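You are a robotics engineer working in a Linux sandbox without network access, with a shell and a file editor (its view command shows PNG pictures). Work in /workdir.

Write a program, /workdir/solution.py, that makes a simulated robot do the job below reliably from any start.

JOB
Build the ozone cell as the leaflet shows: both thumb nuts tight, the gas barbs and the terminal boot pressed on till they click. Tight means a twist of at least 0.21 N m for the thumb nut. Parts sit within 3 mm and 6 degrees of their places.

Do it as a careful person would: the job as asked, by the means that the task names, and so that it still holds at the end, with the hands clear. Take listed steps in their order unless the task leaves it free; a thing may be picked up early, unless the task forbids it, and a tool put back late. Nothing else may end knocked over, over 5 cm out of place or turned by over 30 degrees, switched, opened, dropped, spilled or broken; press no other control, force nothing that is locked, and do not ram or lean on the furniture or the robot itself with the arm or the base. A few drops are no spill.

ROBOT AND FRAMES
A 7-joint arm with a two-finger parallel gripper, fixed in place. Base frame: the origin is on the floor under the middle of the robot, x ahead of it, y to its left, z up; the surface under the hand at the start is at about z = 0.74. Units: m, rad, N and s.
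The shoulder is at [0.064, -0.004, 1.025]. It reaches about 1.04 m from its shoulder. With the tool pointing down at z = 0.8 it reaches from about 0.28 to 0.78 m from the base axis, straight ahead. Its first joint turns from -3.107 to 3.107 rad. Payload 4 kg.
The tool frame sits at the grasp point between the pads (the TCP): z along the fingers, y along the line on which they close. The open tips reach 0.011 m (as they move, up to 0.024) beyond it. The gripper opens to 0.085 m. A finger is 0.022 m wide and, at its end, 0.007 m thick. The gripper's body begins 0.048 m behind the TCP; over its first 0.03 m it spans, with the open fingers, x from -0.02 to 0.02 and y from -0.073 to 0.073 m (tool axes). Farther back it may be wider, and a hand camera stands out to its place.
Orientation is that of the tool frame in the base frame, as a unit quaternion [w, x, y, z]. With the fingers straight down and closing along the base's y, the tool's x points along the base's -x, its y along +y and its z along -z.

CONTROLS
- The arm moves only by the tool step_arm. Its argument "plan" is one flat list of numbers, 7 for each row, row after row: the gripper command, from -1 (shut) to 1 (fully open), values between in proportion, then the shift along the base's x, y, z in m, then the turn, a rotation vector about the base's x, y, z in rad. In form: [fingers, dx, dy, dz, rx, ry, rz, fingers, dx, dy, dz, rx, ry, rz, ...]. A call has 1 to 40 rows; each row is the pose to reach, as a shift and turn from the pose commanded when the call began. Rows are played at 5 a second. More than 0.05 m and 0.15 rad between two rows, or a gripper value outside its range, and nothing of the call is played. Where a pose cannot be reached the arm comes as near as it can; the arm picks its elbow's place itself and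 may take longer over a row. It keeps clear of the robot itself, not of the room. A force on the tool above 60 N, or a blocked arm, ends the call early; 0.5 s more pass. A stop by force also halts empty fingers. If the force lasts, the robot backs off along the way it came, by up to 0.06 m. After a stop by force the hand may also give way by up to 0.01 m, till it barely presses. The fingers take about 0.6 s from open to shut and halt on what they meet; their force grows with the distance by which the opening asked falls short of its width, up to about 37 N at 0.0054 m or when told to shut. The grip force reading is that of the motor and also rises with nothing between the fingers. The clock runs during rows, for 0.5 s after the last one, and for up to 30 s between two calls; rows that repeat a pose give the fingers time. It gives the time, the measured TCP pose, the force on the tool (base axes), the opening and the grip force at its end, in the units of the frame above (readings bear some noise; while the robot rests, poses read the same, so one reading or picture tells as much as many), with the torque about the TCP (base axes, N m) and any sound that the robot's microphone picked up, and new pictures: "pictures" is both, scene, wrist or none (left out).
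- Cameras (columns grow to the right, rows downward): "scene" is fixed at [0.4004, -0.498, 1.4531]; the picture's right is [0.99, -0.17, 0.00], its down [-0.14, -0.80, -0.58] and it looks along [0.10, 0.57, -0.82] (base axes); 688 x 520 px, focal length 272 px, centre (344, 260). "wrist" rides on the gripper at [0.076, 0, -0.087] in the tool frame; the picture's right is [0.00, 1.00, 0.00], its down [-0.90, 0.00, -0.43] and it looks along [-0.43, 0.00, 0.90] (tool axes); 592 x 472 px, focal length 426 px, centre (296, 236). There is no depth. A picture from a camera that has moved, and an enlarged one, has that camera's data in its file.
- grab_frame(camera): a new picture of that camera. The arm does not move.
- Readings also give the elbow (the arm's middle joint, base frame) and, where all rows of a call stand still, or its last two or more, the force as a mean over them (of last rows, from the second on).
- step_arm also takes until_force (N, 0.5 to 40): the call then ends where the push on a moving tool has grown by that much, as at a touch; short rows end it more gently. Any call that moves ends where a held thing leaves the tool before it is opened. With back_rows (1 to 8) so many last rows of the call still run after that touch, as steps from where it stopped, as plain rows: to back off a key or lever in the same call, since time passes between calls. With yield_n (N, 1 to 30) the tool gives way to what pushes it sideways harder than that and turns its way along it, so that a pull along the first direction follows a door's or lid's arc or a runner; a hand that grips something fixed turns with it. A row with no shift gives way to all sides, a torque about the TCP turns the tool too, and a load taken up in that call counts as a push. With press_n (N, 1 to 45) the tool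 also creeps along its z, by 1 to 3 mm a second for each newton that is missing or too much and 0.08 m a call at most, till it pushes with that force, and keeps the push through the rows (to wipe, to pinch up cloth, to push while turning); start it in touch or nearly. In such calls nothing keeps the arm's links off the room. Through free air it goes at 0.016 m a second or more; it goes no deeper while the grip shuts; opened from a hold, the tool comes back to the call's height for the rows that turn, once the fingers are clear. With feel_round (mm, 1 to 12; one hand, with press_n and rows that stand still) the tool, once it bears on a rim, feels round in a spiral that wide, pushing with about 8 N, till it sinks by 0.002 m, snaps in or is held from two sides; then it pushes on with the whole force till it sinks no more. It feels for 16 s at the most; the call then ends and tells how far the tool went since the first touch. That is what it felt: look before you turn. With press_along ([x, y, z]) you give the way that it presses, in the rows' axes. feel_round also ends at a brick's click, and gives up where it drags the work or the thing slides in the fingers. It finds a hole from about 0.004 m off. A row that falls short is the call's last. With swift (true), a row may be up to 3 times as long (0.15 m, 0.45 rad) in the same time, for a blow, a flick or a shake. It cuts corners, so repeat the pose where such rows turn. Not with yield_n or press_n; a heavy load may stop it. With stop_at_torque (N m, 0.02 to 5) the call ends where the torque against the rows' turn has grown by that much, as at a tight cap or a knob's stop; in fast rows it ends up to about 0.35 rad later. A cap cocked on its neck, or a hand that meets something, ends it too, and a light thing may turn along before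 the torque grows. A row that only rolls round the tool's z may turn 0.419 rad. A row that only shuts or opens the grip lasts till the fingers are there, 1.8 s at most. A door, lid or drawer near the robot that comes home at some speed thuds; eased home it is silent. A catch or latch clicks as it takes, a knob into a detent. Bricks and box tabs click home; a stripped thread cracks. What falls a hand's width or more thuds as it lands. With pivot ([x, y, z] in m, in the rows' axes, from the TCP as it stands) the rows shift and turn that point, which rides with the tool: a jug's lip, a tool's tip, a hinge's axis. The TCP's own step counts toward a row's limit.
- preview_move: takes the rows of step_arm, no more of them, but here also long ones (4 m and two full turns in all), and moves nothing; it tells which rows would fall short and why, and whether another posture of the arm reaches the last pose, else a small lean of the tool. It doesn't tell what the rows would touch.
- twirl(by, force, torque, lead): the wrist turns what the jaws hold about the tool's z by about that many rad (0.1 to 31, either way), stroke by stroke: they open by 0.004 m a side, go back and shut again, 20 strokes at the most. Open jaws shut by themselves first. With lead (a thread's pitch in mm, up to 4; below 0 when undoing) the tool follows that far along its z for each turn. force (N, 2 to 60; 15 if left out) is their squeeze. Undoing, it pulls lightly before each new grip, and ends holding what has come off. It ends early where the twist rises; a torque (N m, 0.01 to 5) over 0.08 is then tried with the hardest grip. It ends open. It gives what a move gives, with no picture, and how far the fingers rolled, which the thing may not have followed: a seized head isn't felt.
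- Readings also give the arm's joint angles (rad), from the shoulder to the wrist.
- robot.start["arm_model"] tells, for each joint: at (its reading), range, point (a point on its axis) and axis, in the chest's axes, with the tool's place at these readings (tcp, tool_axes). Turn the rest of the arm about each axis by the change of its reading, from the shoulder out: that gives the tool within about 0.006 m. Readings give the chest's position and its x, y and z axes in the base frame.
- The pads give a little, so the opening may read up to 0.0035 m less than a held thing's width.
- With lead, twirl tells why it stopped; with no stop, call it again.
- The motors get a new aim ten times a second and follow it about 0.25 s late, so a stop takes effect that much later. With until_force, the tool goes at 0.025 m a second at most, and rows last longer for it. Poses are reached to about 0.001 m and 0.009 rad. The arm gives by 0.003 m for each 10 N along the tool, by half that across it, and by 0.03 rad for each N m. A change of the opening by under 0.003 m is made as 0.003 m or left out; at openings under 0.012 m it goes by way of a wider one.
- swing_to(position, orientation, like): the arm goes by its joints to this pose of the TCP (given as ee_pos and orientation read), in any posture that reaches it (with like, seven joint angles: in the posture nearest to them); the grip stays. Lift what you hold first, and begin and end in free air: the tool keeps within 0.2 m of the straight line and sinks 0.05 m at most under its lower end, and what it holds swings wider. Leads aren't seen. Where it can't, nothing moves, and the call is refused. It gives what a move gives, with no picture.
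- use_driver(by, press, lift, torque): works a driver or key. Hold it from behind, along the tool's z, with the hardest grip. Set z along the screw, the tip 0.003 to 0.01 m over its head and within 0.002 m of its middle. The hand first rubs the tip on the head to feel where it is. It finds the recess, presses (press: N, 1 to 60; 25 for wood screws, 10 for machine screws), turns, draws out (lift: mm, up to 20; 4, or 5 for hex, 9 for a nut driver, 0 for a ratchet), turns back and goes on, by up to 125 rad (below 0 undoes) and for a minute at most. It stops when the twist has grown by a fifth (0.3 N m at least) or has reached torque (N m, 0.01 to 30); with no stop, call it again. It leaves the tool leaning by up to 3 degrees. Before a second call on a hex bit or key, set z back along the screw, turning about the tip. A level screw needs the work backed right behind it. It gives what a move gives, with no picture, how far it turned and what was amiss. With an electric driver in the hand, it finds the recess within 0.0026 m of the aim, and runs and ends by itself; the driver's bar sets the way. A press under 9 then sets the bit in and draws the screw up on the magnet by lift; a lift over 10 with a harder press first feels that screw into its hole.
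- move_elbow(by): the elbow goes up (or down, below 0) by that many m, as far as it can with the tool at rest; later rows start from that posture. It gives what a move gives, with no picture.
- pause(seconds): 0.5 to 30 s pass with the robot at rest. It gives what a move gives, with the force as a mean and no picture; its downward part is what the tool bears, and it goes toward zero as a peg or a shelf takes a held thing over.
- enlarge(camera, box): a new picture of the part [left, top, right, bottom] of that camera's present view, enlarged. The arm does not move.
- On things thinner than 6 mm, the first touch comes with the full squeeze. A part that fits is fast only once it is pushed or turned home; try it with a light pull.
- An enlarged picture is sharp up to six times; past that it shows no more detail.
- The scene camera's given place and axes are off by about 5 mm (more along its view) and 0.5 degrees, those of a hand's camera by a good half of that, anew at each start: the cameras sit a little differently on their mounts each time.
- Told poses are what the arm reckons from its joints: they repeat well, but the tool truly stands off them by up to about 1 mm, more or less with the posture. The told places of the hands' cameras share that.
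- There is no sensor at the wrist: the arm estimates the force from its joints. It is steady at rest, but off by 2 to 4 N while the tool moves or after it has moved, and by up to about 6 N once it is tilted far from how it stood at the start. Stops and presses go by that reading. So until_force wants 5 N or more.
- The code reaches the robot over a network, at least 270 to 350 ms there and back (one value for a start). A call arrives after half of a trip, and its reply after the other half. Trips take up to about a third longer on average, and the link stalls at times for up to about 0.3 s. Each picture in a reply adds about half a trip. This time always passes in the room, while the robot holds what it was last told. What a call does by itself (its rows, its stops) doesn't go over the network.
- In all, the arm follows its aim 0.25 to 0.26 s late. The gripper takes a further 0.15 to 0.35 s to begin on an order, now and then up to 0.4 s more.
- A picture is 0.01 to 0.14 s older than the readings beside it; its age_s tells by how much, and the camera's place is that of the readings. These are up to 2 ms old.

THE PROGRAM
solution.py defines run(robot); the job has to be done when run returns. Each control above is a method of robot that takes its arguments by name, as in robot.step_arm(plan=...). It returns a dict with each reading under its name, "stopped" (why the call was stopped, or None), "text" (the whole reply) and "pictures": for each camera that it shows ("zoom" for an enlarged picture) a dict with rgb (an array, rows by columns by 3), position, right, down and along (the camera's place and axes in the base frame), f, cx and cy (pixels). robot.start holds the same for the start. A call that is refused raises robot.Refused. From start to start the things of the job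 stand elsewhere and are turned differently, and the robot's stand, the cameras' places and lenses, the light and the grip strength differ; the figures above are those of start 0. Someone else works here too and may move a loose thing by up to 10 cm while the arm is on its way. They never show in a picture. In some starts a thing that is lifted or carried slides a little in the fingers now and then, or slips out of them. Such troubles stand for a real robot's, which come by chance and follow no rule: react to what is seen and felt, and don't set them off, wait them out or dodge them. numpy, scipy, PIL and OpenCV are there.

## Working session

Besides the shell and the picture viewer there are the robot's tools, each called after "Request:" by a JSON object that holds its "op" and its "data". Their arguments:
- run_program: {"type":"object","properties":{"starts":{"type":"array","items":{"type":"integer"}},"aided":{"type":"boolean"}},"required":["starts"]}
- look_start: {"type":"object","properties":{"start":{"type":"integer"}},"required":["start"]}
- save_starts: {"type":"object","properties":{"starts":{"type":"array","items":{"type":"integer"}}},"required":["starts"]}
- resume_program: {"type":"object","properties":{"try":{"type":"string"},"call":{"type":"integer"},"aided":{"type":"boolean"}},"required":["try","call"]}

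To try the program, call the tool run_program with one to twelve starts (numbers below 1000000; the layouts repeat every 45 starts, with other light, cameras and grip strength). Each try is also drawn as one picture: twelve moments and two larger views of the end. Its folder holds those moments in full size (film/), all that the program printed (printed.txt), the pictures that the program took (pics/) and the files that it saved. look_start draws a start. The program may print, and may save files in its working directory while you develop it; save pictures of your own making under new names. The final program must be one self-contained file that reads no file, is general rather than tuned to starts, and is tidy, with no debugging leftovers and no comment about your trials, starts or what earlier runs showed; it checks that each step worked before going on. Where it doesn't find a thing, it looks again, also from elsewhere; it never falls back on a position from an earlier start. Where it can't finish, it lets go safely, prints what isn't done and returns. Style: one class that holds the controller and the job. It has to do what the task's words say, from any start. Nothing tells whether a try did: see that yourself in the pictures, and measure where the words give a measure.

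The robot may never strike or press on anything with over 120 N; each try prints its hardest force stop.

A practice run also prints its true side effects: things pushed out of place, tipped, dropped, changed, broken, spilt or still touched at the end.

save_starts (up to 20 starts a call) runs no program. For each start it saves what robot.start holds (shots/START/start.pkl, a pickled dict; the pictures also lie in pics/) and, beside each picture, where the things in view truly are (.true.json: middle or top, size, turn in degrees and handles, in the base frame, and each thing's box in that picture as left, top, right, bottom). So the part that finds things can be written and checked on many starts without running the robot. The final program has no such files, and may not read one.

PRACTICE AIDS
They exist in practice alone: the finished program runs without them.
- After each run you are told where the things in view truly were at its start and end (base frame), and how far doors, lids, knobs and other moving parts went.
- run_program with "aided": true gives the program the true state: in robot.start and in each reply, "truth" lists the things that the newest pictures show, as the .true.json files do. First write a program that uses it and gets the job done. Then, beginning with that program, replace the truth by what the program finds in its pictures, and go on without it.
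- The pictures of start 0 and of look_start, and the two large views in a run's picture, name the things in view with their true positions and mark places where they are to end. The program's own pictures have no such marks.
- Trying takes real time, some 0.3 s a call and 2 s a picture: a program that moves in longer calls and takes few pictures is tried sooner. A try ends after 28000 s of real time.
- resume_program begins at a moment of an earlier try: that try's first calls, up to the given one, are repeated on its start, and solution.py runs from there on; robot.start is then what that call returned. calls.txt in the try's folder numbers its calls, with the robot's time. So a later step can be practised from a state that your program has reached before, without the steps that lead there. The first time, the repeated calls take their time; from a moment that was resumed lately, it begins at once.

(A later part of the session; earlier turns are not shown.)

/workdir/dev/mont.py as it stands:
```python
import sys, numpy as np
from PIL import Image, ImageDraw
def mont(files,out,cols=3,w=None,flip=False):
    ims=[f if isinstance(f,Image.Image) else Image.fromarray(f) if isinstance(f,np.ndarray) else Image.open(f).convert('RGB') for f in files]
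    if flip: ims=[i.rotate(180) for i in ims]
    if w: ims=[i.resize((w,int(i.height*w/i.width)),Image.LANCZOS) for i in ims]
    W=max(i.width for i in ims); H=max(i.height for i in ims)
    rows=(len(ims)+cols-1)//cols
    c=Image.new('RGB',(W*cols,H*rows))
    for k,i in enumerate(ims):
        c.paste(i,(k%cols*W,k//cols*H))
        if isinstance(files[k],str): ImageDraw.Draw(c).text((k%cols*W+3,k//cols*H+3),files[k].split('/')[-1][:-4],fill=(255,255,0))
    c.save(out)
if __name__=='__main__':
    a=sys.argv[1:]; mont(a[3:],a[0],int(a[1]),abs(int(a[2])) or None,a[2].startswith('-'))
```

```bash
cd /workdir; cat src/30_edges.py src/40_find.py
```

```text
    # ------------------------------------------------------------------ fitting models to pictures

    @staticmethod
    def distance(model, where, points):
        """The signed distance of points from a model that stands at a pose."""
        x, y, z = np.moveaxis(carry(np.linalg.inv(where), points), -1, 0).astype(np.float32, order='C')
        solids = [(np.sqrt((x - x0) ** 2 + (y - y0) ** 2) - r0 - (r1 - r0) * ((z - z0) / (z1 - z0)).clip(0, 1),
                   np.maximum(z0 - z, z - z1)) for x0, y0, z0, z1, r0, r1 in model.cones.tolist()]
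        solids += [[np.maximum(low - value, value - high) for value, (low, high) in zip((x, y, z), box)]
                   for box in model.boxes.tolist()]
        return np.min([np.sqrt(sum(out.clip(0) ** 2 for out in solid)) + np.max(solid, axis=0).clip(None, 0)
                       for solid in solids], axis=0)

    def outline(self, view, model, where, screens=()):
        """Points on the model's edges that the view can see, and their tangents, in the model's frame."""
        eye = carry(np.linalg.inv(where), self.camera(view)[:3, 3])
        circles, lines = {tuple(bore) for bore in model.bores}, []
        for x, y, z0, z1, r0, r1 in model.cones:
            circles |= {(x, y, z0, r0), (x, y, z1, r1)}
            away = np.hypot(eye[0] - x, eye[1] - y)
            width = r0 + (r1 - r0) * (eye[2] - z0) / (z1 - z0)
            if abs(width) < away:
                for angle in np.arctan2(eye[1] - y, eye[0] - x) + np.array([-1, 1]) * np.arccos(width / away):
                    lines.append([(x + r * np.cos(angle), y + r * np.sin(angle), z) for z, r in ((z0, r0), (z1, r1))])
        for corners in model.hulls[len(model.cones):]:
            lines += [corners[[i, i + bit]] for bit in (1, 2, 4) for i in range(8) if not i & bit]
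        points, tangents = [], []
        for x, y, z, r in sorted(circles):
            angles = np.linspace(0, 2 * np.pi, int(500 * r ** 0.5), endpoint=False)
            points.append(np.c_[x + r * np.cos(angles), y + r * np.sin(angles), np.full(len(angles), z)])
            tangents.append(np.c_[-np.sin(angles), np.cos(angles), 0 * angles])
        for start, end in np.array(lines).reshape(-1, 2, 3):
            count = max(2, int(110 * np.linalg.norm(end - start) ** 0.5))
            points.append(start + np.outer((np.arange(count) + 1) / (count + 1), end - start))
            tangents.append(np.tile(unit(end - start), (count, 1)))
        points, tangents = np.vstack(points), np.vstack(tangents)
        pixels = self.project(view, carry(where, points))
        seen = np.all((pixels > 5) & (pixels < np.array(view.rgb.shape[1::-1]) - 6), axis=1)
        seen &= np.linalg.norm(np.cross(unit(eye - points), tangents), axis=1) > 0.2
        steps = np.cumsum(np.minimum(0.0005 * 1.15 ** np.arange(60), 0.005))
        for other, at in [(model, where), *screens]:
            doubt = seen.copy()
            if other is not model:
                u, v = np.round(pixels[seen]).astype(int).T
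                doubt[seen] = cv2.dilate(self.silhouette(view, other, at), np.ones((7, 7)))[v, u] > 0
            rays = carry(where, points[doubt, None] + unit(eye - points[doubt])[:, None] * steps[:, None])
            seen[doubt] = self.distance(other, at, rays).min(1) > (-0.00012 if other is model else 0.0008)
        return points[seen], tangents[seen]

    def normals(self, view, where, points, tangents):
        """The pixels of edge points, and the directions across the edges there."""
        pixels = self.project(view, carry(where, points))
        along = unit(self.project(view, carry(where, points + 1e-4 * tangents)) - pixels)
        return pixels, along[:, ::-1] * [-1, 1]

    @staticmethod
    def match(view, pixels, normals, reach):
        """For each pixel: how far along its normal the likeliest edge lies, and whether there is one."""
        offsets = np.arange(-reach - 1.5, reach + 1.6, 0.5)
        grid = pixels[:, None] + normals[:, None] * offsets[:, None]
        strip = sum(cv2.remap(view.smooth, (grid + side * normals[:, None, ::-1] * [-1, 1]).astype(np.float32), None,
                              cv2.INTER_CUBIC, borderMode=cv2.BORDER_REPLICATE) for side in (-1, 0, 1)) / 3
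        slope = np.linalg.norm(strip[:, 2:] - strip[:, :-2], axis=2)
        before, here, after = slope[:, :-2], slope[:, 1:-1], slope[:, 2:]
        merit = np.sqrt(here) * np.exp(-(offsets[2:-2] / reach) ** 2)
        merit *= (here >= before) & (here > after) & (here > view.grain)
        best = np.arange(len(pixels)), merit.argmax(1)
        fine = 0.25 * (before[best] - after[best]) / np.minimum(before[best] - 2 * here[best] + after[best], -1e-6)
        return offsets[2:-2][best[1]] + fine.clip(-0.5, 0.5), merit[best] > 0

    @staticmethod
    def nudged(model, where, twist, axes):
        """The pose after a shift and a turn about the model's middle, both given in some axes."""
        middle = carry(where, model.middle)
        return pose(middle + axes @ twist[:3], axes @ twist[3:]) @ pose(-middle) @ where

    def fit(self, views, model, where, spread, axes=np.eye(3), screens=(), reach=4.0, calibrate=False):
        """Moves a model onto the edges in the views; returns its pose and the share of its edges found.

        spread tells how far the pose may be off: shifts and turns along the axes. To calibrate is to
        correct the hand camera's mount as well."""
        spread = np.r_[np.maximum(spread, 1e-7), np.repeat([0.004, 0.008], 3) if calibrate else []]
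        moved, support = np.zeros(len(spread)), 0.0
        for step, radius in enumerate(np.maximum(reach * 0.75 ** np.arange(9), 1.5)):
            if step % 4 == 0:
                edges = [self.outline(view, model, where, [*screens, *view.screens]) for view in views]
            rows, misses, found = [], [], []
            for view, (points, tangents) in zip(views, edges):
                if len(points) < 12:
                    continue
                pixels, normals = self.normals(view, where, points, tangents)
                miss, there = self.match(view, pixels, normals, round(2 * radius) / 2)
                camera, world = self.camera(view), carry(where, points)
                local = (world - camera[:3, 3]) @ camera[:3, :3]
                pull = np.c_[normals, -(normals * local[:, :2]).sum(1) / local[:, 2]] * view.f / local[:, 2:]
                push = pull @ camera[:3, :3].T
                row = [push @ axes, np.cross(world - carry(where, model.middle), push) @ axes]
                rows.append(np.hstack(row + ([-pull, -np.cross(local, pull)] if calibrate else [])))
                misses.append(miss)
                found.append(there)
            if not rows:
                return where, 0.0
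            rows, misses, found = np.vstack(rows), np.concatenate(misses), np.concatenate(found)
            change = np.zeros(len(spread))
            for _ in range(4):
                left = misses - rows @ change
                weight = found / (1 + (left / (0.3 * radius)) ** 2) ** 2 * min(1.0, 150 * len(views) / len(rows))
                change = np.linalg.solve(rows.T @ (weight[:, None] * rows) + np.diag(spread ** -2),
                                         rows.T @ (weight * misses) - moved / spread ** 2)
            moved += change
            where = self.nudged(model, where, change[:6], axes)
            if calibrate:
                self.mount = self.mount @ pose(change[6:9], change[9:])
            support = float(np.mean(found * np.exp(-(misses - rows @ change) ** 2)))
        return where, support

    def seek(self, view, model, where, spread, axes=np.eye(3), screens=()):
        """Like fit, for a pose that may be far off: first tries many poses within the spread."""
        spread = np.asarray(spread, float)
        points, tangents = self.outline(view, model, where, [*screens, *view.screens])
        if len(points) < 12:
            return where, 0.0
        points, tangents = (values[::1 + len(points) // 250] for values in (points, tangents))
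        normals = self.normals(view, where, points, tangents)[1]
        sectors = np.round(np.arctan2(normals[:, 1], normals[:, 0]) * 8 / np.pi).astype(int) % 8
        middle = carry(where, model.middle)
        arms = carry(where, points) - middle
        dice = np.random.default_rng(0)
        twists = np.vstack([np.zeros(6), dice.normal(size=(5000, 6)) * spread])
        for blur, shrink in ((2, 0.25), (1, 0.1), (0, 0)):
            turns = Rotation.from_rotvec(twists[:, 3:] @ axes.T).as_matrix()
            pixels = self.project(view, middle + (twists[:, :3] @ axes.T)[:, None] + arms @ turns.transpose(0, 2, 1))
            u, v = (np.round(pixels[..., k]).clip(0, view.rgb.shape[1 - k] - 1).astype(int) for k in (0, 1))
            merit = self.edge_maps(view)[blur][sectors, v, u].mean(1)
            merit -= 0.004 * ((twists / np.maximum(spread, 1e-7)) ** 2).sum(1)
            best = twists[np.argsort(-merit)[:25]]
            twists = np.vstack([best, np.repeat(best, 60, axis=0) + dice.normal(size=(1500, 6)) * spread * shrink])
        starts = (where, self.nudged(model, where, best[0], axes))
        return max((self.fit([view], model, start, spread, axes, screens, 3.0) for start in starts), key=lambda f: f[1])

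    @staticmethod
    def edge_maps(view):
        """How clearly an edge of each of eight directions passes near a pixel, for three tolerances."""
        if view.maps is None:
            dx, dy = (cv2.Sobel(view.smooth, cv2.CV_32F, k, 1 - k, scale=1 / 8) for k in (1, 0))
            slopes = [np.linalg.norm(dx * np.float32(np.cos(a)) + dy * np.float32(np.sin(a)), axis=2)
                      for a in np.arange(8) * np.pi / 8]
            sharp = [np.tanh((slopes[k] - slopes[k - 4]).clip(0) / (2.5 * view.grain)) for k in range(8)]
            view.maps = [np.array([cv2.blur(cv2.dilate(one, np.ones((size, size))), (size, size)) for one in sharp])
                         for size in (1, 3, 5)]
        return view.maps

    # ------------------------------------------------------------------ finding things on the mat

    def segment(self, view, screens):
        """Sets the view's colours relative to the mat, and its masks of the mat and of the hand."""
        logs = np.log(cv2.GaussianBlur(view.rgb.astype(np.float32), (0, 0), 0.8) + 8)
        tint = logs[..., [0, 2, 1]] - logs[..., 1:2] * np.float32([1, 1, 0])
        red, blue = tint[..., 0], tint[..., 1]
        green = (red < -0.1) & (red + blue < -0.17) & (blue > red - 0.12) & (blue < 0.05)
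        view.tint = tint - (np.median(tint[green], axis=0) if green.mean() > 0.02 else np.float32([-0.22, -0.16, 5]))
        red, blue = view.tint[..., 0], view.tint[..., 1]
        view.hidden = cv2.dilate(sum(self.silhouette(view, *one) for one in [*view.screens, *screens]), np.ones((11, 11))) > 0
        view.mat = (0.8 * red + 0.6 * blue < 0.125) & (np.abs(0.6 * red - 0.8 * blue) < 0.13) & ~view.hidden

    @staticmethod
    def blobs(view):
        """The contours of patches that aren't mat, as a whole and split up by their colours."""
        red, blue, light = np.moveaxis(view.tint, 2, 0)
        other = ~view.mat & ~view.hidden
        grey = other & (red < 0.36) & (blue > red - 0.27)
        masks = (other, other & ~grey, other & (red > 0.62), grey, grey & (light < -0.35), grey & (light > -0.1),
                 cv2.morphologyEx(grey.astype(np.uint8), cv2.MORPH_OPEN, np.ones((17, 17))))
        for mask in masks:
            mask = cv2.morphologyEx(mask.astype(np.uint8), cv2.MORPH_CLOSE, np.ones((3, 3)))
            contours, family = cv2.findContours(mask, cv2.RETR_CCOMP, cv2.CHAIN_APPROX_NONE)
            yield from (one for k, one in enumerate(contours) if family[0, k, 3] < 0 and cv2.contourArea(one) > 60)

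    @staticmethod
    def thing(kind, rest, stand):
        """A thing at rest; its stand is the level frame under its middle."""
        return SimpleNamespace(kind=kind, rest=rest, stand=stand, pose=stand @ RESTS[kind, rest][0], score=0.0, range=1.0)

    def guesses(self, view, contour, kinds):
        """The things whose colour and silhouette suit a patch."""
        left, top, wide, high = cv2.boundingRect(contour)
        corner, size = (left - wide // 2, top - high // 2), (2 * high, 2 * wide)
        patch = cv2.drawContours(np.zeros(size, np.uint8), [contour - corner], 0, 1, -1)
        v, u = np.add(np.nonzero(patch), np.array(corner)[::-1, None])
        colour = np.median(view.tint[v, u][~view.mat[v, u]], axis=0)
        for (kind, rest), (_, fold) in RESTS.items():
            model = SHAPES[kind]
            if kind not in kinds or np.any(colour < COLOURS[kind][0]) or np.any(colour > COLOURS[kind][1]):
                continue
            height = TABLE + carry(RESTS[kind, rest][0], model.hulls[-1 if kind != 'base' else -7]).mean(0)[2]
            _, sides, slant = cv2.minAreaRect(np.float32(self.on_level(view, contour[:, 0], height)[:, :2] / MM))
            if not 0.4 < np.hypot(*sides) * MM / (2 * model.radius) < 1.7:
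                continue
            aim, tried = self.on_level(view, (u.mean(), v.mean()), height), []
            apart = 10 if (kind, rest) == ('fan', 'upright') else 90
            for yaw in [0] if fold == ROUND else np.radians(slant + np.arange(0, 360 / fold, apart)):
                stand = pose((*aim[:2], TABLE), (0, 0, yaw))
                for _ in range(3):
                    guess = self.thing(kind, rest, stand)
                    drawn = self.silhouette(view, model, guess.pose, corner, size)
                    mass = cv2.moments(drawn)
                    middle = np.array([mass['m10'], mass['m01']]) / max(mass['m00'], 1) + corner
                    stand = pose(aim - self.on_level(view, middle, height)) @ stand
                guess.score = (drawn & patch).sum() / (drawn | patch).sum()
                tried.append(guess)
            tried.sort(key=lambda one: -one.score)
            yield from (one for one in tried[:2] if one.score > max(0.62, tried[0].score - 0.15))

    def settle(self, view, thing, reach=4.0):
        """The thing, fitted to the view as it rests, with a score for how well it fits."""
        model, (resting, fold) = SHAPES[thing.kind], RESTS[thing.kind, thing.rest]
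        spread = (0.004, 0.004, 0.0005, 0, 0, 0 if fold == ROUND else 0.1)
        where, support = self.fit([view], model, thing.pose, spread, reach=reach)
        fitted = self.thing(thing.kind, thing.rest, where @ np.linalg.inv(resting))
        fitted.score = support + thing.score
        fitted.range = np.linalg.norm(self.camera(view)[:3, 3] - where[:3, 3])
        return fitted

    def overlap(self, first, second):
        """Whether two things can't both be there."""
        if gap(first.stand, second.stand) > SHAPES[first.kind].radius + SHAPES[second.kind].radius:
            return False
        return gap(first.stand, second.stand) < 0.012 or any(
            self.distance(SHAPES[a.kind], a.pose, carry(b.pose, SKINS[b.kind])).min() < -0.0035
            for a, b in ((first, second), (second, first)))

    def spot(self, view, screens=(), kinds=(*GRIPS, 'block')):
        """The things that a view shows on the mat."""
        self.segment(view, screens)
        guesses = sorted((one for contour in self.blobs(view) for one in self.guesses(view, contour, kinds)),
                         key=lambda one: -one.score)
        tried, fits = [], []
        for guess in guesses:
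            if any(guess.kind == one.kind and np.abs(guess.pose - one.pose).max() < 0.1
                   and gap(guess.stand, one.stand) < 0.003 for one in tried):
                continue
            tried.append(guess)
            inside = self.silhouette(view, SHAPES[guess.kind], guess.pose)
            around = cv2.dilate(inside, np.ones((11, 11))) > cv2.dilate(inside, np.ones((5, 5)))
            if view.mat[around].sum() > 0.5 * (around & ~view.hidden).sum() > 0.25 * around.sum():
                fits.append(self.settle(view, guess))
        found = []
        for one in sorted(fits, key=lambda one: -one.score):
            if one.score > (1.15 if one.kind == 'barb' else 1.4) and not any(self.overlap(one, other) for other in found):
                found.append(one)
        return found
```

```bash
cd /workdir; cat src/50_arm.py src/60_world.py
```

```text
    # ------------------------------------------------------------------ the arm

    def note(self, reply):
        self.tool = pose(reply['ee_pos'], Rotation.from_quat(np.roll(reply['orientation'], -1)).as_rotvec())
        self.width = reply['gripper_width']
        self.reply = reply
        return reply

    @staticmethod
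    def wrist_offset(tool):
        return tool[:3, 3] - HAND * tool[:3, 2] - SHOULDER

    def joints_for(self, tool, like=np.zeros(7), wary=0.0):
        """The joint angles that reach a pose with the elbow up; the wrist is bent the way nearest to a posture."""
        wrist = self.wrist_offset(tool)
        far = np.linalg.norm(wrist)
        shoulder = np.arccos(np.clip((UPPER_ARM ** 2 + far ** 2 - FOREARM ** 2) / (2 * UPPER_ARM * far), -1, 1))
        elbow = np.arccos(np.clip((far ** 2 - UPPER_ARM ** 2 - FOREARM ** 2) / (2 * UPPER_ARM * FOREARM), -1, 1))
        bearing, slope = np.arctan2(wrist[1], wrist[0]), np.arccos(wrist[2] / far) - shoulder
        hand = (spin(bearing) @ pitch(slope + elbow)).T @ tool
        twist, bend = np.arctan2(hand[1, 2], hand[0, 2]), np.arccos(np.clip(hand[2, 2], -1, 1))
        roll = np.arctan2(hand[2, 1], hand[2, 0])
        postures = [np.array([bearing, slope, 0, elbow, wrapped(flip - twist), sign * bend, wrapped(roll + flip)])
                    for sign, flip in ((1, 0), (-1, np.pi))]
        return min(postures, key=lambda joints: np.abs(joints - like)[4:] @ (1.2, 0.5, 1)
                   + wary * max(0.0, np.abs(joints[[4, 6]]).max() - 2.7))

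    @staticmethod
    def tool_at(joints):
        shoulder = pose(SHOULDER) @ spin(joints[0]) @ pitch(joints[1]) @ spin(-joints[2])
        wrist = lifted(pitch(joints[3]), UPPER_ARM) @ lifted(spin(-joints[4]), FOREARM) @ pitch(joints[5])
        return shoulder @ wrist @ lifted(spin(np.pi - joints[6]), HAND)

    def slack(self, tool, like=np.zeros(7)):
        """How far the arm is from its limits and from a stretched elbow or wrist at a pose, in rad."""
        joints = self.joints_for(tool, like)
        return min(np.min(JOINT_LIMITS - np.abs(joints)), joints[3] - 0.2, abs(joints[5]) - 0.1)

    @staticmethod
    def rows(start, end, stride):
        """Poses on the straight way between two poses, the end included."""
        shift, turn = end[:3, 3] - start[:3, 3], turn_between(start, end)
        count = max(1, int(np.ceil(max(np.linalg.norm(shift) / stride, np.linalg.norm(turn) / 0.14))))
        return [pose(start[:3, 3] + share * shift, share * turn) @ pose(-start[:3, 3]) @ start
                for share in np.arange(1, count + 1) / count]

    def move(self, *goals, grip=None, stride=0.04, **options):
        """Goes straight from goal to goal; returns why the arm stopped short, or None."""
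        self.grip = self.grip if grip is None else min(grip, OPEN)
        rows = [row for start, end in zip((self.aim, *goals), goals) for row in self.rows(start, end, stride)]
        while rows:
            plan = []
            while rows and len(plan) < 7 * 40 and np.linalg.norm(turn_between(self.aim, rows[0])) < 2.8:
                row = rows.pop(0)
                plan += [2 * self.grip / OPEN - 1, *(row[:3, 3] - self.aim[:3, 3]), *turn_between(self.aim, row)]
            self.note(self.robot.step_arm(plan=[float(value) for value in plan], **options))
            if self.reply['stopped']:
                self.aim = self.tool
                return self.reply['stopped']
            self.aim = row
        return None

    def obstacles(self, without=None):
        """Points on all known things."""
        known = [(one.kind, one.pose) for one in self.things if one is not without]
        known += [(one.kind, self.cell @ one.place) for one in self.built]
        return np.vstack([np.zeros((0, 3))] + [carry(where, SKINS[kind]) for kind, where in known])

    def room(self, model, where, points):
        """How near a model comes to some points, up to 0.02 m."""
        local = (points - where[:3, 3]) @ where[:3, :3]
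        near = np.all((local > model.corners.min(0) - 0.02) & (local < model.corners.max(0) + 0.02), axis=1)
        return float(self.distance(model, np.eye(4), local[near]).min(initial=0.02))

    def headroom(self, tool):
        """How far the hand's body stays above the table, and above the clutter."""
        points = carry(tool, BODY_SKIN)
        radii, bearings = polar(points.T)
        cells = tuple(np.searchsorted(grid, values).clip(0, len(grid) - 1)
                      for grid, values in ((RADII, radii), (BEARINGS, bearings)))
        return points[:, 2].min() - TABLE, (points[:, 2] - self.clutter[cells]).min() - TABLE

    def passage(self, tool, points):
        """The room round the hand and its load on their way, which should pass over anything that stands on the mat."""
        models = [(fingers(opening(self.held.kind) if self.held else self.grip), tool), (BODY, tool), (CAMERA, tool)]
        models += [(SHAPES[self.held.kind], tool @ self.held.pose)] if self.held else []
        lowest = min(carry(where, model.corners)[:, 2].min() for model, where in models)
        return min(lowest - TABLE - 0.075, self.headroom(tool)[1] + 0.01, *(self.room(*one, points) for one in models))

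    def raised(self, tool, level):
        """A pose brought up to a level and drawn in toward the shoulder."""
        radius, bearing = polar(tool[:3, 3])
        tool = pose(around(min(radius, 0.66), bearing, max(level, tool[2, 3])) - tool[:3, 3]) @ tool
        wrist = self.wrist_offset(tool)
        excess = max(0.0, 1 - np.sqrt(0.715 ** 2 - wrist[2] ** 2) / np.hypot(*wrist[:2]))
        return pose((*(-excess * wrist[:2]), 0)) @ tool

    def travel(self, goal, grip=None):
        """Goes to a pose in free air, no higher than the things on the way call for."""
        points, now = self.obstacles(), np.array(self.reply['joint angles'])
        then = self.joints_for(goal, now, wary=50)
        regrip = grip is not None and grip != self.grip
        self.grip = grip if regrip else self.grip
        enough, ways = min(0.015, self.passage(self.aim, points) - 0.002, self.passage(goal, points) - 0.002), []
        for level in (None, *(max(self.aim[2, 3], goal[2, 3]) + np.arange(-1, 6) * 0.03)):
            start, end = (tool if level is None else self.raised(tool, level) for tool in (self.aim, goal))
            first, last = self.joints_for(start, now), self.joints_for(end, then)
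            postures = np.linspace(first, last, 3 + int(np.max(np.abs(last - first) / (0.06, 0.06, 1, 0.08, 0.12, 0.12, 0.2))))
            way = [*self.rows(self.aim, start, 0.04), *map(self.tool_at, postures), *self.rows(end, goal, 0.04)]
            ways.append((min(self.passage(tool, points) for tool in way), start, postures, end))
            if ways[-1][0] >= enough:
                break
        _, start, postures, end = max(ways, key=lambda way: way[0])
        stop = self.move(start) if regrip or not np.allclose(start, self.aim) else None
        stop = stop or self.swing(postures, end)
        return stop or (None if np.allclose(end, goal) else self.move(goal))

    def swing(self, postures, goal):
        """Goes through postures by the joints, in as many swings as it takes to keep to them."""
        tools = [self.tool_at(joints) for joints in postures]
        places = np.array([tool[:3, 3] for tool in tools])
        astray = np.linalg.norm(places - np.linspace(places[0], places[-1], len(places)), axis=1).max()
        if np.abs(postures[-1] - self.reply['joint angles']).max() < 0.15:
            return self.move(goal)
        if len(postures) < 5 or astray < 0.15 and places[:, 2].min() > places[[0, -1], 2].min() - 0.03:
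            try:
                orientation = np.roll(Rotation.from_matrix(goal[:3, :3]).as_quat(), 1)
                self.note(self.robot.swing_to(position=goal[:3, 3].tolist(), orientation=orientation.tolist(),
                                              like=postures[-1].tolist()))
                self.aim = self.tool if self.reply['stopped'] else goal
                return self.reply['stopped']
            except self.robot.Refused:
                if len(postures) < 5:
                    return self.move(*tools[1:-1], goal)
        half = len(postures) // 2
        return self.swing(postures[:half + 1], tools[half]) or self.swing(postures[half:], goal)

    # ------------------------------------------------------------------ keeping track of the things

    def assembly(self):
        return [(SHAPES[one.kind], self.cell @ one.place) for one in self.built]

    def forget(self, *gone):
        self.things = [one for one in self.things if not any(one is other for other in gone)]

    def observe(self, view):
        """Forgets the things that a view shows to be gone and adds those it shows; returns the latter."""
        found = self.spot(view, self.assembly() + self.load())
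        for old in list(self.things):
            inside = self.silhouette(view, SHAPES[old.kind], old.pose) > 0
            pixel = self.project(view, old.stand[:3, 3])
            if np.all((pixel > 10) & (pixel < np.array(view.rgb.shape[1::-1]) - 10)) and view.mat[inside].mean() > 0.7:
                self.forget(old)
        for new in found:
            rivals = [old for old in self.things if self.overlap(new, old)]
            if all(new.score - 0.5 * new.range > old.score - 0.5 * old.range - 0.15 * (new.kind == old.kind)
                   for old in rivals):
                self.forget(*rivals)
                self.things.append(new)
        return found

    def load(self):
        return [(SHAPES[self.held.kind], self.tool @ self.held.pose)] if self.held else []

    def look_down(self, radius, bearing, height):
        """A view straight down from a place of the camera."""
        tool = hand_pose((0, 0, 0), bearing, 0.44)
        self.travel(pose(around(radius, bearing, height) - (tool @ self.lens.told)[:3, 3]) @ tool, OPEN)
        return self.look()

    def survey(self):
        """Finds the cell's base, calibrates the camera on it, and finds everything else."""
        views = []
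        for radius, bearings in ((0.57, np.linspace(1, -1, 7)), (0.42, np.linspace(-1, 1, 7))):
            views += [self.look_down(radius, bearing, 1.35) for bearing in bearings]
            bases = [one for view in views for one in self.spot(view, kinds=('base',)) if one.score > 1.4]
            if bases:
                break
        else:
            raise RuntimeError('the base of the cell is not to be seen')
        self.cell = max(bases, key=lambda one: one.score).pose
        self.built = [SimpleNamespace(kind='base', place=np.eye(4))]
        self.map_clutter(views)
        close = self.calibrate()
        for view in views + close:
            self.observe(view)
        self.map_clutter(views)

    def calibrate(self):
        """Fits the base and the camera's mount to views from four sides; returns the views."""
        views = []
        for height in (0.98, 1.01):
            bearing = polar(self.cell[:3, 3])[1]
            for heading in np.array([-2.36, -0.79, 0.79, 2.36]) * (-1 if views else 1):
                self.travel(hand_pose((*self.cell[:2, 3], height), bearing + heading, 0), OPEN)
                views.append(self.look())
            self.mount = np.eye(4)
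            self.cell = pose((0, 0, TABLE - self.cell[2, 3])) @ self.cell
            for reach in (14, 8, 4, 2.5):
                self.cell, support = self.fit(views, SHAPES['base'], self.cell, (0.004, 0.004, 0.0003, 0.001, 0.001, 0.03),
                                              reach=reach, calibrate=True)
            if support > 0.6:
                return views
        raise RuntimeError('the base of the cell does not look as it should')

    def map_clutter(self, views):
        """Takes the far places where no view shows the mat or a known thing for rising obstacles."""
        ground = np.moveaxis(around(*np.meshgrid(RADII, BEARINGS, indexing='ij'), TABLE), 0, -1)
        free = np.tile(RADII[:, None] < 0.64, len(BEARINGS))
        for view in views:
            mask = view.mat.astype(np.uint8)
            for model, where in self.assembly() + [(SHAPES[one.kind], one.pose) for one in self.things]:
                mask |= cv2.dilate(self.silhouette(view, model, where), np.ones((9, 9)))
            mask = cv2.morphologyEx(mask, cv2.MORPH_OPEN, np.ones((5, 5)))
            free |= cv2.remap(mask, self.project(view, ground).astype(np.float32), None, cv2.INTER_NEAREST) > 0
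        taken = cv2.morphologyEx((~free).astype(np.uint8), cv2.MORPH_OPEN, np.ones((4, 3)))
        heights = np.zeros(taken.shape, np.float32)
        for row in range(1, len(RADII)):
            heights[row] = taken[row] * np.clip(heights[row - 1] + 1.6 * (RADII[1] - RADII[0]), 0.05, 0.3)
        self.clutter = cv2.dilate(heights, np.ones((1, 5)))

    def search(self, kind, near=None):
        """Looks for a part of a kind: first about where it was, then all over the mat."""
        places = [(radius, bearing, height) for radius, height, count in ((0.57, 1.35, 7), (0.62, 1.18, 9), (0.4, 1.18, 7))
                  for bearing in np.linspace(1.05, -1.05, count) * (-1 if count == 9 else 1)]
        if near is not None:
            radius, bearing = polar(near)
            places.insert(0, (np.clip(radius - 0.04, 0.38, 0.66), bearing, 1.2))
        for place in places:
            self.observe(self.look_down(*place))
            if any(one.kind == kind for one in self.things):
                return
        raise RuntimeError(f'no {kind} is to be seen')
```

```bash
cd /workdir; cat src/70_plan.py src/80_job.py; cat dev/h0.py dev/t1.py build.sh
```

```text
    # ------------------------------------------------------------------ choosing how to hold a part

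    def grasp(self, thing, stand, lean, to_set_up):
        """The tool's pose for a thing on a stand; its fingers close along the stand's y."""
        width, cover = np.array(GRIPS[thing.kind]) * MM
        tool = hand_pose((0, 0, 0), 0, lean)
        reach = tip_reach(0.009 if thing.kind == 'barb' and to_set_up else width)
        low, high = sorted(carry(tool, [(side * 0.011, 0, reach) for side in (1, -1)]), key=lambda tip: tip[2])
        middle = low + (high - low) * min(0.5, 0.0016 / (high[2] - low[2] + 1e-9))
        shift = np.array([-middle[0], 0, (cover if thing.rest == 'upright' else 0.0016) - low[2]])
        if to_set_up:
            foot = carry(np.linalg.inv(stand) @ thing.pose, np.zeros(3))[0]
            shift[0] = foot - np.sign(foot) * cover - (max if foot > 0 else min)(low[0], high[0])
        return stand @ pose(shift) @ tool

    def effort(self, tool, hover, opening, points):
        """How awkward it is to work at a pose that is reached from a hover; infinite where it can't be done."""
        slack = min(self.slack(tool, self.joints_for(hover)), self.slack(hover))
        above_table, above_clutter = np.min([self.headroom(tool), self.headroom(hover)], axis=0)
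        if slack < 0.05 or above_table < 0.012:
            return np.inf
        tips = carry(tool, fingers(opening).corners)[:, 2].min()
        rooms = np.array([self.room(fingers(opening), tool, points[points[:, 2] > tips - 0.001]),
                          *(self.room(model, tool, points) - 0.005 for model in (BODY, CAMERA))])
        if rooms.min() < 0.0005:
            return np.inf
        return max(0.0, 0.08 / slack - 0.3) + np.sum((0.008 / rooms - 0.7).clip(0)) + max(0.0, -60 * above_clutter)

    def hover_over(self, tool, foot, step):
        """The pose from which a part's foot and its seat can be seen, before the tool sets it there."""
        ahead = unit(np.cross(tool[:3, 1], (0, 0, -1)))
        return pose(-0.03 * ahead + (0, 0, step.clear + 0.02 - foot)) @ tool

    def release_pose(self, tool, kind):
        """Where a part is let go: at its place, or as near to it as a ring on the rod can be brought."""
        if kind in RINGS:
            rod = carry(self.cell, [(0, 0, z) for z in np.arange(0.02, 0.1521, 0.004)])
            for height in np.arange(0, 0.1, 0.004):
                if min(self.room(model, lifted(tool, height), rod) for model in (BODY, CAMERA)) > 0.013:
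                    return lifted(tool, height)
        return tool

    def placings(self, kind, held, step, points):
        """Efforts and goals for a part held at a pose in the tool's frame, best first."""
        fold, seat = RESTS.get((kind, 'upright'), (None, ROUND))[1], self.cell @ step.place
        options = []
        for turn in np.arange(fold) * 2 * np.pi / fold:
            goal = seat @ spin(turn)
            tool = goal @ np.linalg.inv(held)
            hover = self.hover_over(tool, goal[2, 3], step)
            options.append((0.25 * abs(self.joints_for(tool)[6]), tool, hover, goal))
        best = (np.inf, None)
        for effort, tool, hover, goal in sorted(options, key=lambda option: option[0]):
            if effort < best[0] and self.slack(hover) > 0.05:
                effort += self.effort(self.release_pose(tool, kind), hover, opening(kind), points)
                best = min(best, (effort, goal), key=lambda option: option[0])
        return best

    def parkings(self, thing, held, points):
        """The effort and the goal for putting a part down on a free spot from where it is easy to take."""
        best = (np.inf, None)
        for radius in (0.48, 0.42, 0.54, 0.36):
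            for bearing in np.arange(-0.9, 0.91, 0.1):
                spot = around(radius, bearing, TABLE)
                space = np.linalg.norm(points[:, :2] - spot[:2], axis=1).min() - SHAPES[thing.kind].radius
                crowded = 30 * max(0.0, 0.06 - space) + np.linalg.norm(spot - thing.stand[:3, 3])
                for turn in (np.pi, 0, 2.4, -2.4) if space > 0.015 and spot[0] > 0.33 else ():
                    effort = crowded + 0.5 * (np.pi - abs(turn)) * (thing.rest == 'lying')
                    goal = pose(spot, (0, 0, bearing + turn)) @ RESTS[thing.kind, thing.rest][0]
                    tool = goal @ np.linalg.inv(held)
                    if effort < best[0]:
                        effort += self.effort(tool, lifted(tool, HOVER), opening(thing.kind), points)
                        best = min(best, (effort + 0.1 * abs(self.joints_for(tool)[6]), goal), key=lambda one: one[0])
        return best

    def plan(self, thing, step):
        """The best way to take a thing: for its place in the cell if that can be done, else to park it."""
        points, fold = self.obstacles(thing), RESTS[thing.kind, thing.rest][1]
        stands = [thing.stand @ spin(turn) for turn in np.linspace(0, 2 * np.pi, max(fold, 2), endpoint=False)]
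        best = SimpleNamespace(effort=np.inf)
        for direct in (True, False):
            to_set_up = direct and thing.rest == 'lying'
            leans = (0, 0.17, 0.35, 0.52, 0.7, 0.85, 1.0) if thing.kind != 'nut' or not direct else (0,)
            for lean in sorted({*leans, *(-lean for lean in leans[:3])}, key=abs):
                base = 3 * abs(lean) + (0 if direct else 4)
                tools = [self.grasp(thing, stand, lean, to_set_up) for stand in stands] if base < best.effort else []
                if to_set_up:
                    tools = [tool for tool in tools if self.sets_up(tool, thing)]
                options = [(self.effort(tool, lifted(tool, HOVER), opening(thing.kind), points)
                            + 0.15 * np.linalg.norm(turn_between(self.aim, tool)) + 0.1 * abs(self.joints_for(tool)[6]), tool)
                           for tool in tools]
                for effort, tool in sorted(options, key=lambda option: option[0])[:1 if fold == ROUND else 4]:
                    if base + effort < best.effort:
                        held = np.linalg.inv(tool) @ thing.pose
                        more, goal = (self.placings(thing.kind, held, step, points) if direct
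                                      else self.parkings(thing, held, points))
                        if base + effort + more < best.effort:
                            best = SimpleNamespace(effort=base + effort + more, tool=tool, goal=goal, direct=direct)
        return best

    @staticmethod
    def sets_up(tool, thing):
        """Whether a lying thing, so held, can be stood up with the camera above it."""
        up = thing.pose[:3, 2]
        return tool[:3, 2] @ up < 0.01 and tool[:3, 0] @ up > 0

    # ------------------------------------------------------------------ taking a part

    def fetch(self, step):
        """Takes a part so that it can be set into the cell; returns the goal for it."""
        near = None
        for _ in range(14):
            if not any(one.kind == step.kind for one in self.things):
                self.search(step.kind, near)
            for thing in sorted((one for one in self.things if one.kind == step.kind),
                                key=lambda one: 0.5 * one.range - one.score):
                plan = self.plan(thing, step)
                if plan.effort < np.inf:
                    break
            else:
                raise RuntimeError(f'the hand cannot get at the {step.kind}')
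            near = thing.stand[:3, 3]
            self.travel(lifted(plan.tool, HOVER), opening(step.kind))
            thing = self.confirm(thing)
            if thing is None:
                continue
            plan = self.plan(thing, step)
            if plan.effort == np.inf or np.linalg.norm(turn_between(self.aim, plan.tool)) > 0.3:
                continue
            if self.take(thing, plan.tool):
                if plan.direct:
                    return plan.goal
                near = plan.goal[:3, 3]
                self.park(thing, plan.goal)
        raise RuntimeError(f'the {step.kind} could not be taken')

    def confirm(self, thing):
        """Looks whether a thing is still about where it was; returns it as it is seen now."""
        self.forget(thing)
        seen = [one for one in self.observe(self.look())
                if one.kind == thing.kind and gap(one.stand, thing.stand) < 0.025]
        if not seen:
            return None
        self.forget(*(one for one in self.things if self.overlap(one, seen[0])))
        self.things.append(seen[0])
        return seen[0]

    def holds(self, kind):
        return abs(self.width - GRIPS[kind][0] * MM + 0.001) < 0.005 or kind == 'barb' and 0.004 < self.width < 0.018

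    def take(self, thing, tool):
        """Comes down on a thing, grips it and lifts it; returns whether it came along."""
        depth = carry(thing.pose, SHAPES[thing.kind].corners)[:, 2].max() - carry(tool, fingers(self.grip).corners)[:, 2].min()
        above = lifted(tool, depth + 0.005)
        blocked = self.move(lifted(tool, 0.07), above, stride=0.025) or self.move(tool, until_force=8)
        if not blocked:
            self.move(tool, grip=0.03 if thing.kind == 'seal' else 0)
            if self.holds(thing.kind):
                self.forget(thing)
                self.held = SimpleNamespace(kind=thing.kind, pose=np.linalg.inv(self.tool) @ thing.pose)
                self.move(lifted(tool, 0.02), lifted(tool, HOVER), stride=0.025)
                if self.holds(thing.kind):
                    return True
                self.things.append(thing)
            self.let_go(thing.kind)
        self.move(lifted(tool, HOVER))
        return False

    def let_go(self, kind):
        self.held = None
        self.move(self.aim, grip=max(opening(kind), self.width + 0.006))

    def park(self, thing, goal):
        """Puts the held thing down on the mat."""
        tool = goal @ np.linalg.inv(self.held.pose)
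        self.travel(lifted(tool, HOVER))
        if self.holds(thing.kind):
            self.move(lifted(tool, 0.012), stride=0.025) or self.move(tool, until_force=6)
            self.things.append(self.thing(thing.kind, thing.rest, goal @ np.linalg.inv(RESTS[thing.kind, thing.rest][0])))
        self.let_go(thing.kind)
        self.move(lifted(tool, HOVER))

    # ------------------------------------------------------------------ setting a part into the cell

    def seat(self, step):
        """The pose at which a step's part belongs, going by the part that guides it."""
        if step.guide == 'base':
            return self.cell @ step.place
        guide = next(one for one in self.built if one.kind == step.guide)
        mouth = np.array([*step.place[:2, 3], step.bite - TABLE])
        astray = carry(guide.place @ np.linalg.inv(guide.meant), mouth) - mouth
        return self.cell @ pose((*astray[:2], 0)) @ step.place

    def align(self, step):
        """Looks at the held part and the cell; returns the part's goal, or None where the picture leaves doubt."""
        view = self.look()
        squashed = self.tool @ np.diag([1, min(1.0, self.width / 0.034) if self.held.kind == 'seal' else 1, 1, 1])
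        where, support = self.seek(view, SHAPES[self.held.kind], squashed @ self.held.pose,
                                   (0.002, 0.0004, 0.002, 0.01, 0.06, 0.01), self.tool[:3, :3])
        where = np.linalg.inv(squashed) @ where
        self.held.pose = pose(where[:3, 3], turn_between(np.eye(4), where))
        self.cell, base_support = self.fit([view], SHAPES['base'], self.cell, (0.0006, 0.0006, 0.0004, 0.001, 0.001, 0.003),
                                           screens=self.assembly()[1:] + self.load(), reach=3)
        for guide in self.built[1:]:
            if guide.kind == step.guide:
                others = [(SHAPES[one.kind], self.cell @ one.place) for one in self.built if one is not guide]
                where, _ = self.fit([view], SHAPES[guide.kind], self.cell @ guide.place,
                                    (0.0005, 0.0005, 0.0002, 0.004, 0.004, 0.003), screens=others + self.load(), reach=3)
                guide.place = np.linalg.inv(self.cell) @ where
        if min(support, base_support) < 0.35:
            return None
        seat = self.seat(step)
        turn = seat[:3, :3].T @ (self.tool @ self.held.pose)[:3, :3]
        angle = np.arctan2(turn[1, 0] - turn[0, 1], turn[0, 0] + turn[1, 1])
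        return seat @ spin(np.round(angle / np.pi) * np.pi if step.kind in ('head', 'fan') else angle)

    def foot(self):
        return (self.tool @ self.held.pose)[2, 3]

    def enter(self, step, goal):
        """Brings the held part down until it has entered its seat; returns the tool's pose for its place, or None."""
        tool = goal @ np.linalg.inv(self.held.pose)
        to_bite = step.bite - goal[2, 3]
        self.move(pose((0, 0, self.aim[2, 3] - tool[2, 3])) @ tool, lifted(tool, to_bite + 0.004), stride=0.02)
        for x, y in NUDGES:
            tried = pose((x, y, 0)) @ tool
            if x or y:
                self.move(lifted(tried, to_bite + 0.002))
            self.move(lifted(tried, to_bite - 0.007), until_force=5)
            if self.foot() < step.bite - 0.004:
                return tried
        return None


# ---- dev harness
import pickle, time, os
np.set_printoptions(precision=2, suppress=True, linewidth=170)
LOG=open('log.txt','w')
def log(*a): print(*a,file=LOG,flush=True)
def six(T): return np.r_[T[:3,3]*1000,np.degrees(Rotation.from_matrix(T[:3,:3]).as_rotvec())]
def brief(x):
    if isinstance(x,np.ndarray) and x.shape==(4,4): return 'T'+str((x[:3,3]*1000).round(1))
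    if isinstance(x,SimpleNamespace):
        if hasattr(x,'effort'): return f'plan({x.effort:.2f}'+(f' direct={x.direct} lean={np.degrees(np.arccos(-x.tool[2,2])):.0f})' if hasattr(x,'tool') else ')')
        if hasattr(x,'rest'): return f'{x.kind}/{x.rest[0]}{(x.stand[:2,3]*1000).round(0)}s{x.score:.2f}'
        if hasattr(x,'kind'): return x.kind
        return 'model' if hasattr(x,'cones') else 'view'
    if isinstance(x,(list,tuple)): return '('+' '.join(brief(i) for i in x)+')'
    if isinstance(x,(float,np.floating)): return f'{x:.3g}'
    return str(x)
class Spy:
    def __init__(s,r): s.r=r; s.start=r.start; s.Refused=r.Refused; s.n=0
    def __getattr__(s,name):
        def f(**k):
            s.n+=1
            try: r=getattr(s.r,name)(**k)
            except s.Refused as e: log(f'   #{s.n} {name} REFUSED',e,np.round(k.get('like',0),2)); raise
            if name in('grab_frame','enlarge'): log(f'   #{s.n} {name}'); return r
            extra={a:b for a,b in r.items() if not a.startswith('stopped') and a not in('truth','text','pictures','stopped','clock','ee_pos','orientation','ft_force','moment','gripper_width','grip_force','joint angles','elbow','chest position','chest axes','arm_model',"joints allow a turn about the tool's z of",'mean force')}
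            log(f'   #{s.n} {name}',f"{len(k['plan'])//7}r" if 'plan' in k else '',{a:b for a,b in k.items() if a not in('plan','position','orientation','like')} or '','t',r.get('clock'),(np.array(r['ee_pos'])*1000),'F',np.round(r.get('mean force',r['ft_force'])),'w',r['gripper_width'],r['grip_force'],(r['stopped'] or '')[:110],extra or '',(np.array(r['joint angles']),np.round(k['like'],2)) if 'like' in k and abs(np.array(r['joint angles'])-k['like']).max()>0.2 else '')
            return r
        return f
def trace(name,show_args=True):
    g=getattr(OzoneCell,name)
    def f(self,*a,**k):
        t=time.process_time(); r=g(self,*a,**k); log(name,brief(a) if show_args else '','->',brief(r),f'{time.process_time()-t:.1f}s'); return r
    setattr(OzoneCell,name,f)
for n in ('plan','confirm','take','park','align','search'): trace(n)
trace('observe',False)
_fit=OzoneCell.fit
def fit(self,views,model,where,*a,**k):
    T,s=_fit(self,views,model,where,*a,**k)
    if self.held or k.get('calibrate') or k.get('screens'):
        log('      fit',[n for n in SHAPES if SHAPES[n] is model],'d',np.r_[(carry(T,model.middle)-carry(where,model.middle))*1000,np.degrees(turn_between(where,T))],round(s,2))
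    return T,s
OzoneCell.fit=fit
STATE=('mount','aim','grip','things','built','cell','held','clutter')
def save(c,tag):
    pickle.dump({k:getattr(c,k) for k in STATE+('lens',)},open(f'state_{tag}.pkl','wb')); log('== saved',tag,'at call',c.robot.n)
def restore(robot,path):
    c=OzoneCell.__new__(OzoneCell); c.robot=Spy(robot); c.__dict__.update(pickle.load(open(path,'rb')))
    c.note(robot.start if 'ee_pos' in robot.start else robot.pause(seconds=0.5)); return c

def foot(c): return round(((c.tool@c.held.pose)[2,3]-TABLE)*1000,1)
def run(robot):
    c=restore(robot,'/workdir/runs/015_start2/state_hover7.pkl'); c.held=None; c.observe(c.look())
    for k,step in list(enumerate(STEPS))[7:14]:
        while True:
            goal=c.fetch(step)
            c.travel(c.hover_over(goal@np.linalg.inv(c.held.pose),goal[2,3],step)); save(c,f'hover{k}')
            if c.holds(step.kind): break
            c.held=None; c.observe(c.look())
        goal=c.align(step)
        if step.kind=='nut': save(c,'nut'); return
        tool=c.enter(step,goal); log('foot',foot(c))
        if tool is None: c.look(); return
        rel=c.release_pose(tool,step.kind); log('release height',rel[2,3]-tool[2,3])
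        if step.kind=='seal': c.move(c.aim,grip=0)
        st=c.move(lifted(rel,-0.009 if step.kind=='seal' else -0.003 if step.kind not in RINGS else 0),until_force=30 if step.kind=='seal' else 10); log('foot',foot(c))
        c.let_go(step.kind); c.built.append(SimpleNamespace(kind=step.kind,place=np.linalg.inv(c.cell)@goal,meant=np.linalg.inv(c.cell)@goal))
        c.move(lifted(tool,0.18-goal[2,3]+TABLE)); c.look(); save(c,f'done{k}')
#!/bin/bash
cd /workdir; cat src/*.py > cell.py; cp cell.py solution.py
if [ -n "$1" ]; then cat "$@" >> solution.py; fi
python3 -m py_compile solution.py
```

```bash
cd /workdir; grep -n "saved" runs/016_start2/log.txt; sed -n '/saved done8/,+50p' runs/016_start2/log.txt | cut -c1-260
```

```text
16:== saved hover7 at call 9
32:== saved done7 at call 16
59:== saved hover8 at call 32
75:== saved done8 at call 39
== saved done8 at call 39
   #40 step_arm 1r  t 356.9 [ 453.8 -126.8  943.8] F [ 2.  0. -2.] w 0.0852 0.1   
   #41 swing_to   t 361.5 [ 326.3  467.4 1238.2] F [ 3. -1. -1.] w 0.0852 0.2   
   #42 grab_frame
observe  -> (disc/u[300. 239.]s1.61 seal/u[368. 104.]s1.59) 0.1s
   #43 swing_to   t 364.3 [ 471.1  347.3 1238.5] F [0. 1. 0.] w 0.0852 0.1   
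   #44 grab_frame
observe  -> (seal/u[369. 105.]s1.77) 0.1s
   #45 swing_to   t 366.9 [ 564.9  184.7 1237.8] F [ 2.  2. -2.] w 0.0852 0.1   
   #46 grab_frame
observe  -> (seal/u[370. 105.]s1.75 disc/u[303. 240.]s1.62 nut/u[ 671. -146.]s1.51) 0.3s
   #47 swing_to   t 369.8 [ 598.2    0.6 1238. ] F [ 2.  2. -0.] w 0.0852 0.1   
   #48 grab_frame
observe  -> (seal/u[372. 105.]s1.75 nut/u[ 673. -147.]s1.68 boot/l[ 697. -367.]s1.67) 0.4s
   #49 swing_to   t 372.9 [ 565.2 -183.9 1238.2] F [3. 2. 2.] w 0.0852 0.1   
   #50 grab_frame
observe  -> (head/u[ 501. -312.]s1.78 nut/u[ 675. -148.]s1.72 block/u[ 586. -367.]s1.66 boot/l[ 699. -368.]s1.62) 0.3s
   #51 swing_to   t 375.8 [ 471.9 -346.  1238. ] F [3. 0. 1.] w 0.0852 0.1   
   #52 grab_frame
observe  -> (head/u[ 503. -312.]s1.82 nut/u[ 322. -401.]s1.70 boot/l[ 700. -370.]s1.63 nut/u[ 676. -150.]s1.62 fan/u[ 449. -516.]s1.57 block/u[ 590. -369.]s1.40 barb/l[ 371. -570.]s1.20 barb/l[ 376. -393.]s1.20) 0.4s
   #53 swing_to   t 378.9 [ 328.3 -466.  1238. ] F [3. 0. 0.] w 0.0852 0.0   
   #54 grab_frame
observe  -> (nut/u[ 322. -403.]s1.76 fan/u[ 451. -517.]s1.70 boot/l[ 701. -369.]s1.63 block/u[ 595. -369.]s1.59 barb/l[ 377. -394.]s1.29 barb/l[ 372. -574.]s1.16) 0.4s
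   #55 swing_to   t 382.3 [ 353.1 -509.2 1067.7] F [ 1. -0.  3.] w 0.0852 0.1   
   #56 grab_frame
observe  -> (fan/u[ 451. -517.]s1.70 nut/u[ 322. -403.]s1.68 barb/l[ 372. -573.]s1.30 barb/l[ 377. -395.]s1.29) 0.3s
   #57 swing_to   t 385.0 [ 475.4 -415.4 1068.8] F [ 2. -1.  1.] w 0.0852 0.0   
   #58 grab_frame
observe  -> (fan/u[ 450. -516.]s1.71 nut/u[ 323. -402.]s1.66 boot/l[ 700. -369.]s1.61 block/u[ 591. -369.]s1.44 barb/l[ 372. -571.]s1.26) 0.3s
   #59 swing_to   t 387.8 [ 569.4 -292.9 1068.4] F [ 2. -2.  2.] w 0.0852 0.1   
   #60 grab_frame
observe  -> (head/u[ 502. -312.]s1.78 block/u[ 587. -368.]s1.65 nut/u[ 675. -149.]s1.64 boot/l[ 699. -369.]s1.61) 0.4s
   #61 swing_to   t 390.4 [ 628.  -151.1 1068.7] F [ 1. -2. -1.] w 0.0852 0.0   
   #62 grab_frame
observe  -> (nut/u[ 674. -148.]s1.81 boot/l[ 699. -368.]s1.68) 0.3s
   #63 swing_to   t 393.1 [ 647.7    1.1 1068.1] F [ 2. -0.  2.] w 0.0852 0.1   
   #64 grab_frame
observe  -> (nut/u[ 673. -147.]s1.64) 0.2s
   #65 swing_to   t 395.6 [ 627.3  154.7 1067.9] F [ 2. -1. -0.] w 0.0852 0.0   
   #66 grab_frame
observe  -> () 0.1s
   #67 swing_to   t 398.2 [ 567.7  295.3 1067.9] F [1. 1. 1.] w 0.0852 0.1   
   #68 grab_frame
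observe  -> () 0.1s
   #69 swing_to   t 400.7 [ 474.1  417.6 1068.5] F [ 3.  0. -2.] w 0.0852 0.1   
   #70 grab_frame
observe  -> () 0.1s
   #71 swing_to   t 403.9 [ 352.2  509.8 1068.3] F [ 0. -0. -0.] w 0.0852 0.0   
   #72 grab_frame
observe  -> () 0.1s
   #73 swing_to   t 407.8 [ 242.2  319.2 1068.4] F [ 3.  1. -0.] w 0.0852 0.0   
```

```bash
cd /workdir; ls runs/016_start2 runs/016_start2/film; cat dev/see.py; sed -n 195,215p runs/016_start2/calls.txt | cut -c1-200; grep -n -B6 -A3 "left the tool" runs/01[1-6]_start2/log.txt | cut -c1-240
```

```text
runs/016_start2:
calls.txt
film
film.png
log.txt
pics
printed.txt
solution.py
state_done7.pkl
state_done8.pkl
state_hover7.pkl
state_hover8.pkl

runs/016_start2/film:
00_251s.png
01_267s.png
02_281s.png
03_298s.png
04_314s.png
05_333s.png
06_333s.png
07_350s.png
08_370s.png
09_390s.png
10_413s.png
11_424s.png
"see.py run call... : montage of the pictures of these calls -> /tmp/a.png"
import sys,glob,re
sys.path.insert(0,'/workdir/dev')
from mont import mont
def folder(run): return sorted(glob.glob(f'/workdir/runs/{run}*'))[0]
def picmap(run):
    d=folder(run); calls=[int(m) for m in re.findall(r'#(\d+) (?:grab_frame|enlarge)',open(d+'/log.txt').read())]
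    files=sorted((f for f in glob.glob(d+'/pics/*.png') if not f.split('/')[-1].startswith('000')),key=lambda f:int(f.split('/')[-1].split('_')[0]))
    return dict(zip(calls,files[-len(calls):]))
if __name__=='__main__':
    m=picmap(sys.argv[1]); cs=[int(a) for a in sys.argv[2:]] or list(m)
    n=len(cs); cols=min(n,3) if n<=6 else 4 if n<=12 else 6
    mont([m[c] for c in cs],'/tmp/a.png',cols,min(592,1500//cols)); print(cs)
195 350.5 s step_arm
196 351.8 s step_arm
197 353.2 s step_arm
198 354.8 s step_arm
199 355.2 s grab_frame
200 356.9 s step_arm
201 361.5 s swing_to
202 361.9 s grab_frame
203 364.3 s swing_to
204 364.7 s grab_frame
205 366.9 s swing_to
206 367.2 s grab_frame
207 369.8 s swing_to
208 370.2 s grab_frame
209 372.9 s swing_to
210 373.2 s grab_frame
211 375.8 s swing_to
212 376.2 s grab_frame
213 378.9 s swing_to
214 379.2 s grab_frame
215 382.3 s swing_to
runs/015_start2/log.txt-37-plan (spacer/u[445. 293.]s1.75 spacer) -> plan(0.28 direct=True lean=0) 0.1s
runs/015_start2/log.txt-38-   #19 step_arm 5r  t 283.6 [444.4 292.7 774.2] F [ 0. -1.  0.] w 0.0464 0.0   
runs/015_start2/log.txt-39-   #20 step_arm 1r {'until_force': 8} t 284.8 [445.4 293.1 764.5] F [ 1. -0.  1.] w 0.0464 0.1   
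runs/015_start2/log.txt-40-   #21 step_arm 1r  t 286.8 [445.5 293.  764.5] F [ 1. -0.  1.] w 0.0368 31.8   
runs/015_start2/log.txt-41-   #22 step_arm 5r  t 288.6 [445.  292.7 865.5] F [ 2. -0. -2.] w 0.0368 31.7   
runs/015_start2/log.txt-42-take (spacer/u[445. 293.]s1.75 T[445.5 292.8 764.5]) -> True 0.0s
runs/015_start2/log.txt:43:   #23 swing_to   t 291.5 [480.5  15.4 918.5] F [ 0. -0.  1.] w 0.0 23.8 the held thing left the tool; the commanded pose is now the measured one {'heard': 'thud'} (array([ 0.05,  0.41,  0.03,  1.79, -0.02,  0.95,
runs/015_start2/log.txt-44-== saved hover7 at call 23
runs/015_start2/log.txt-45-   #24 grab_frame
runs/015_start2/log.txt-46-      fit ['spacer'] d [-0.1   0.04  0.22 -0.11 -0.37 -0.  ] 0.07
--
runs/016_start2/log.txt-37-observe  -> (disc/u[522. 325.]s1.77) 0.1s
runs/016_start2/log.txt-38-confirm (disc/u[522. 325.]s1.78) -> disc/u[522. 325.]s1.77 0.1s
runs/016_start2/log.txt-39-plan (disc/u[522. 325.]s1.77 disc) -> plan(0.12 direct=True lean=0) 0.1s
runs/016_start2/log.txt-40-   #20 step_arm 5r  t 325.5 [521.8 325.2 772.1] F [ 1. -1.  1.] w 0.064 0.0   
runs/016_start2/log.txt-41-   #21 step_arm 1r {'until_force': 8} t 326.8 [521.4 324.9 761. ] F [ 1. -2.  2.] w 0.064 0.0   
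runs/016_start2/log.txt-42-   #22 step_arm 1r  t 328.8 [521.7 325.3 761.4] F [ 1. -1.  2.] w 0.056 31.7   
runs/016_start2/log.txt:43:   #23 step_arm 5r  t 330.8 [521.9 325.1 861.6] F [ 0. -2.  0.] w 0.0448 0.0 stopped in row 5: the held thing left the tool; the commanded pose is now the measured one  
runs/016_start2/log.txt-44-   #24 step_arm 1r  t 332.7 [522.1 325.  861.6] F [ 0. -0. -0.] w 0.064 0.2   
runs/016_start2/log.txt-45-   #25 step_arm 1r  t 333.7 [522.1 325.  861.6] F [ 0. -0. -0.] w 0.064 0.0   
runs/016_start2/log.txt-46-take (disc/u[522. 325.]s1.77 T[522.  325.2 761.4]) -> False 0.0s
```

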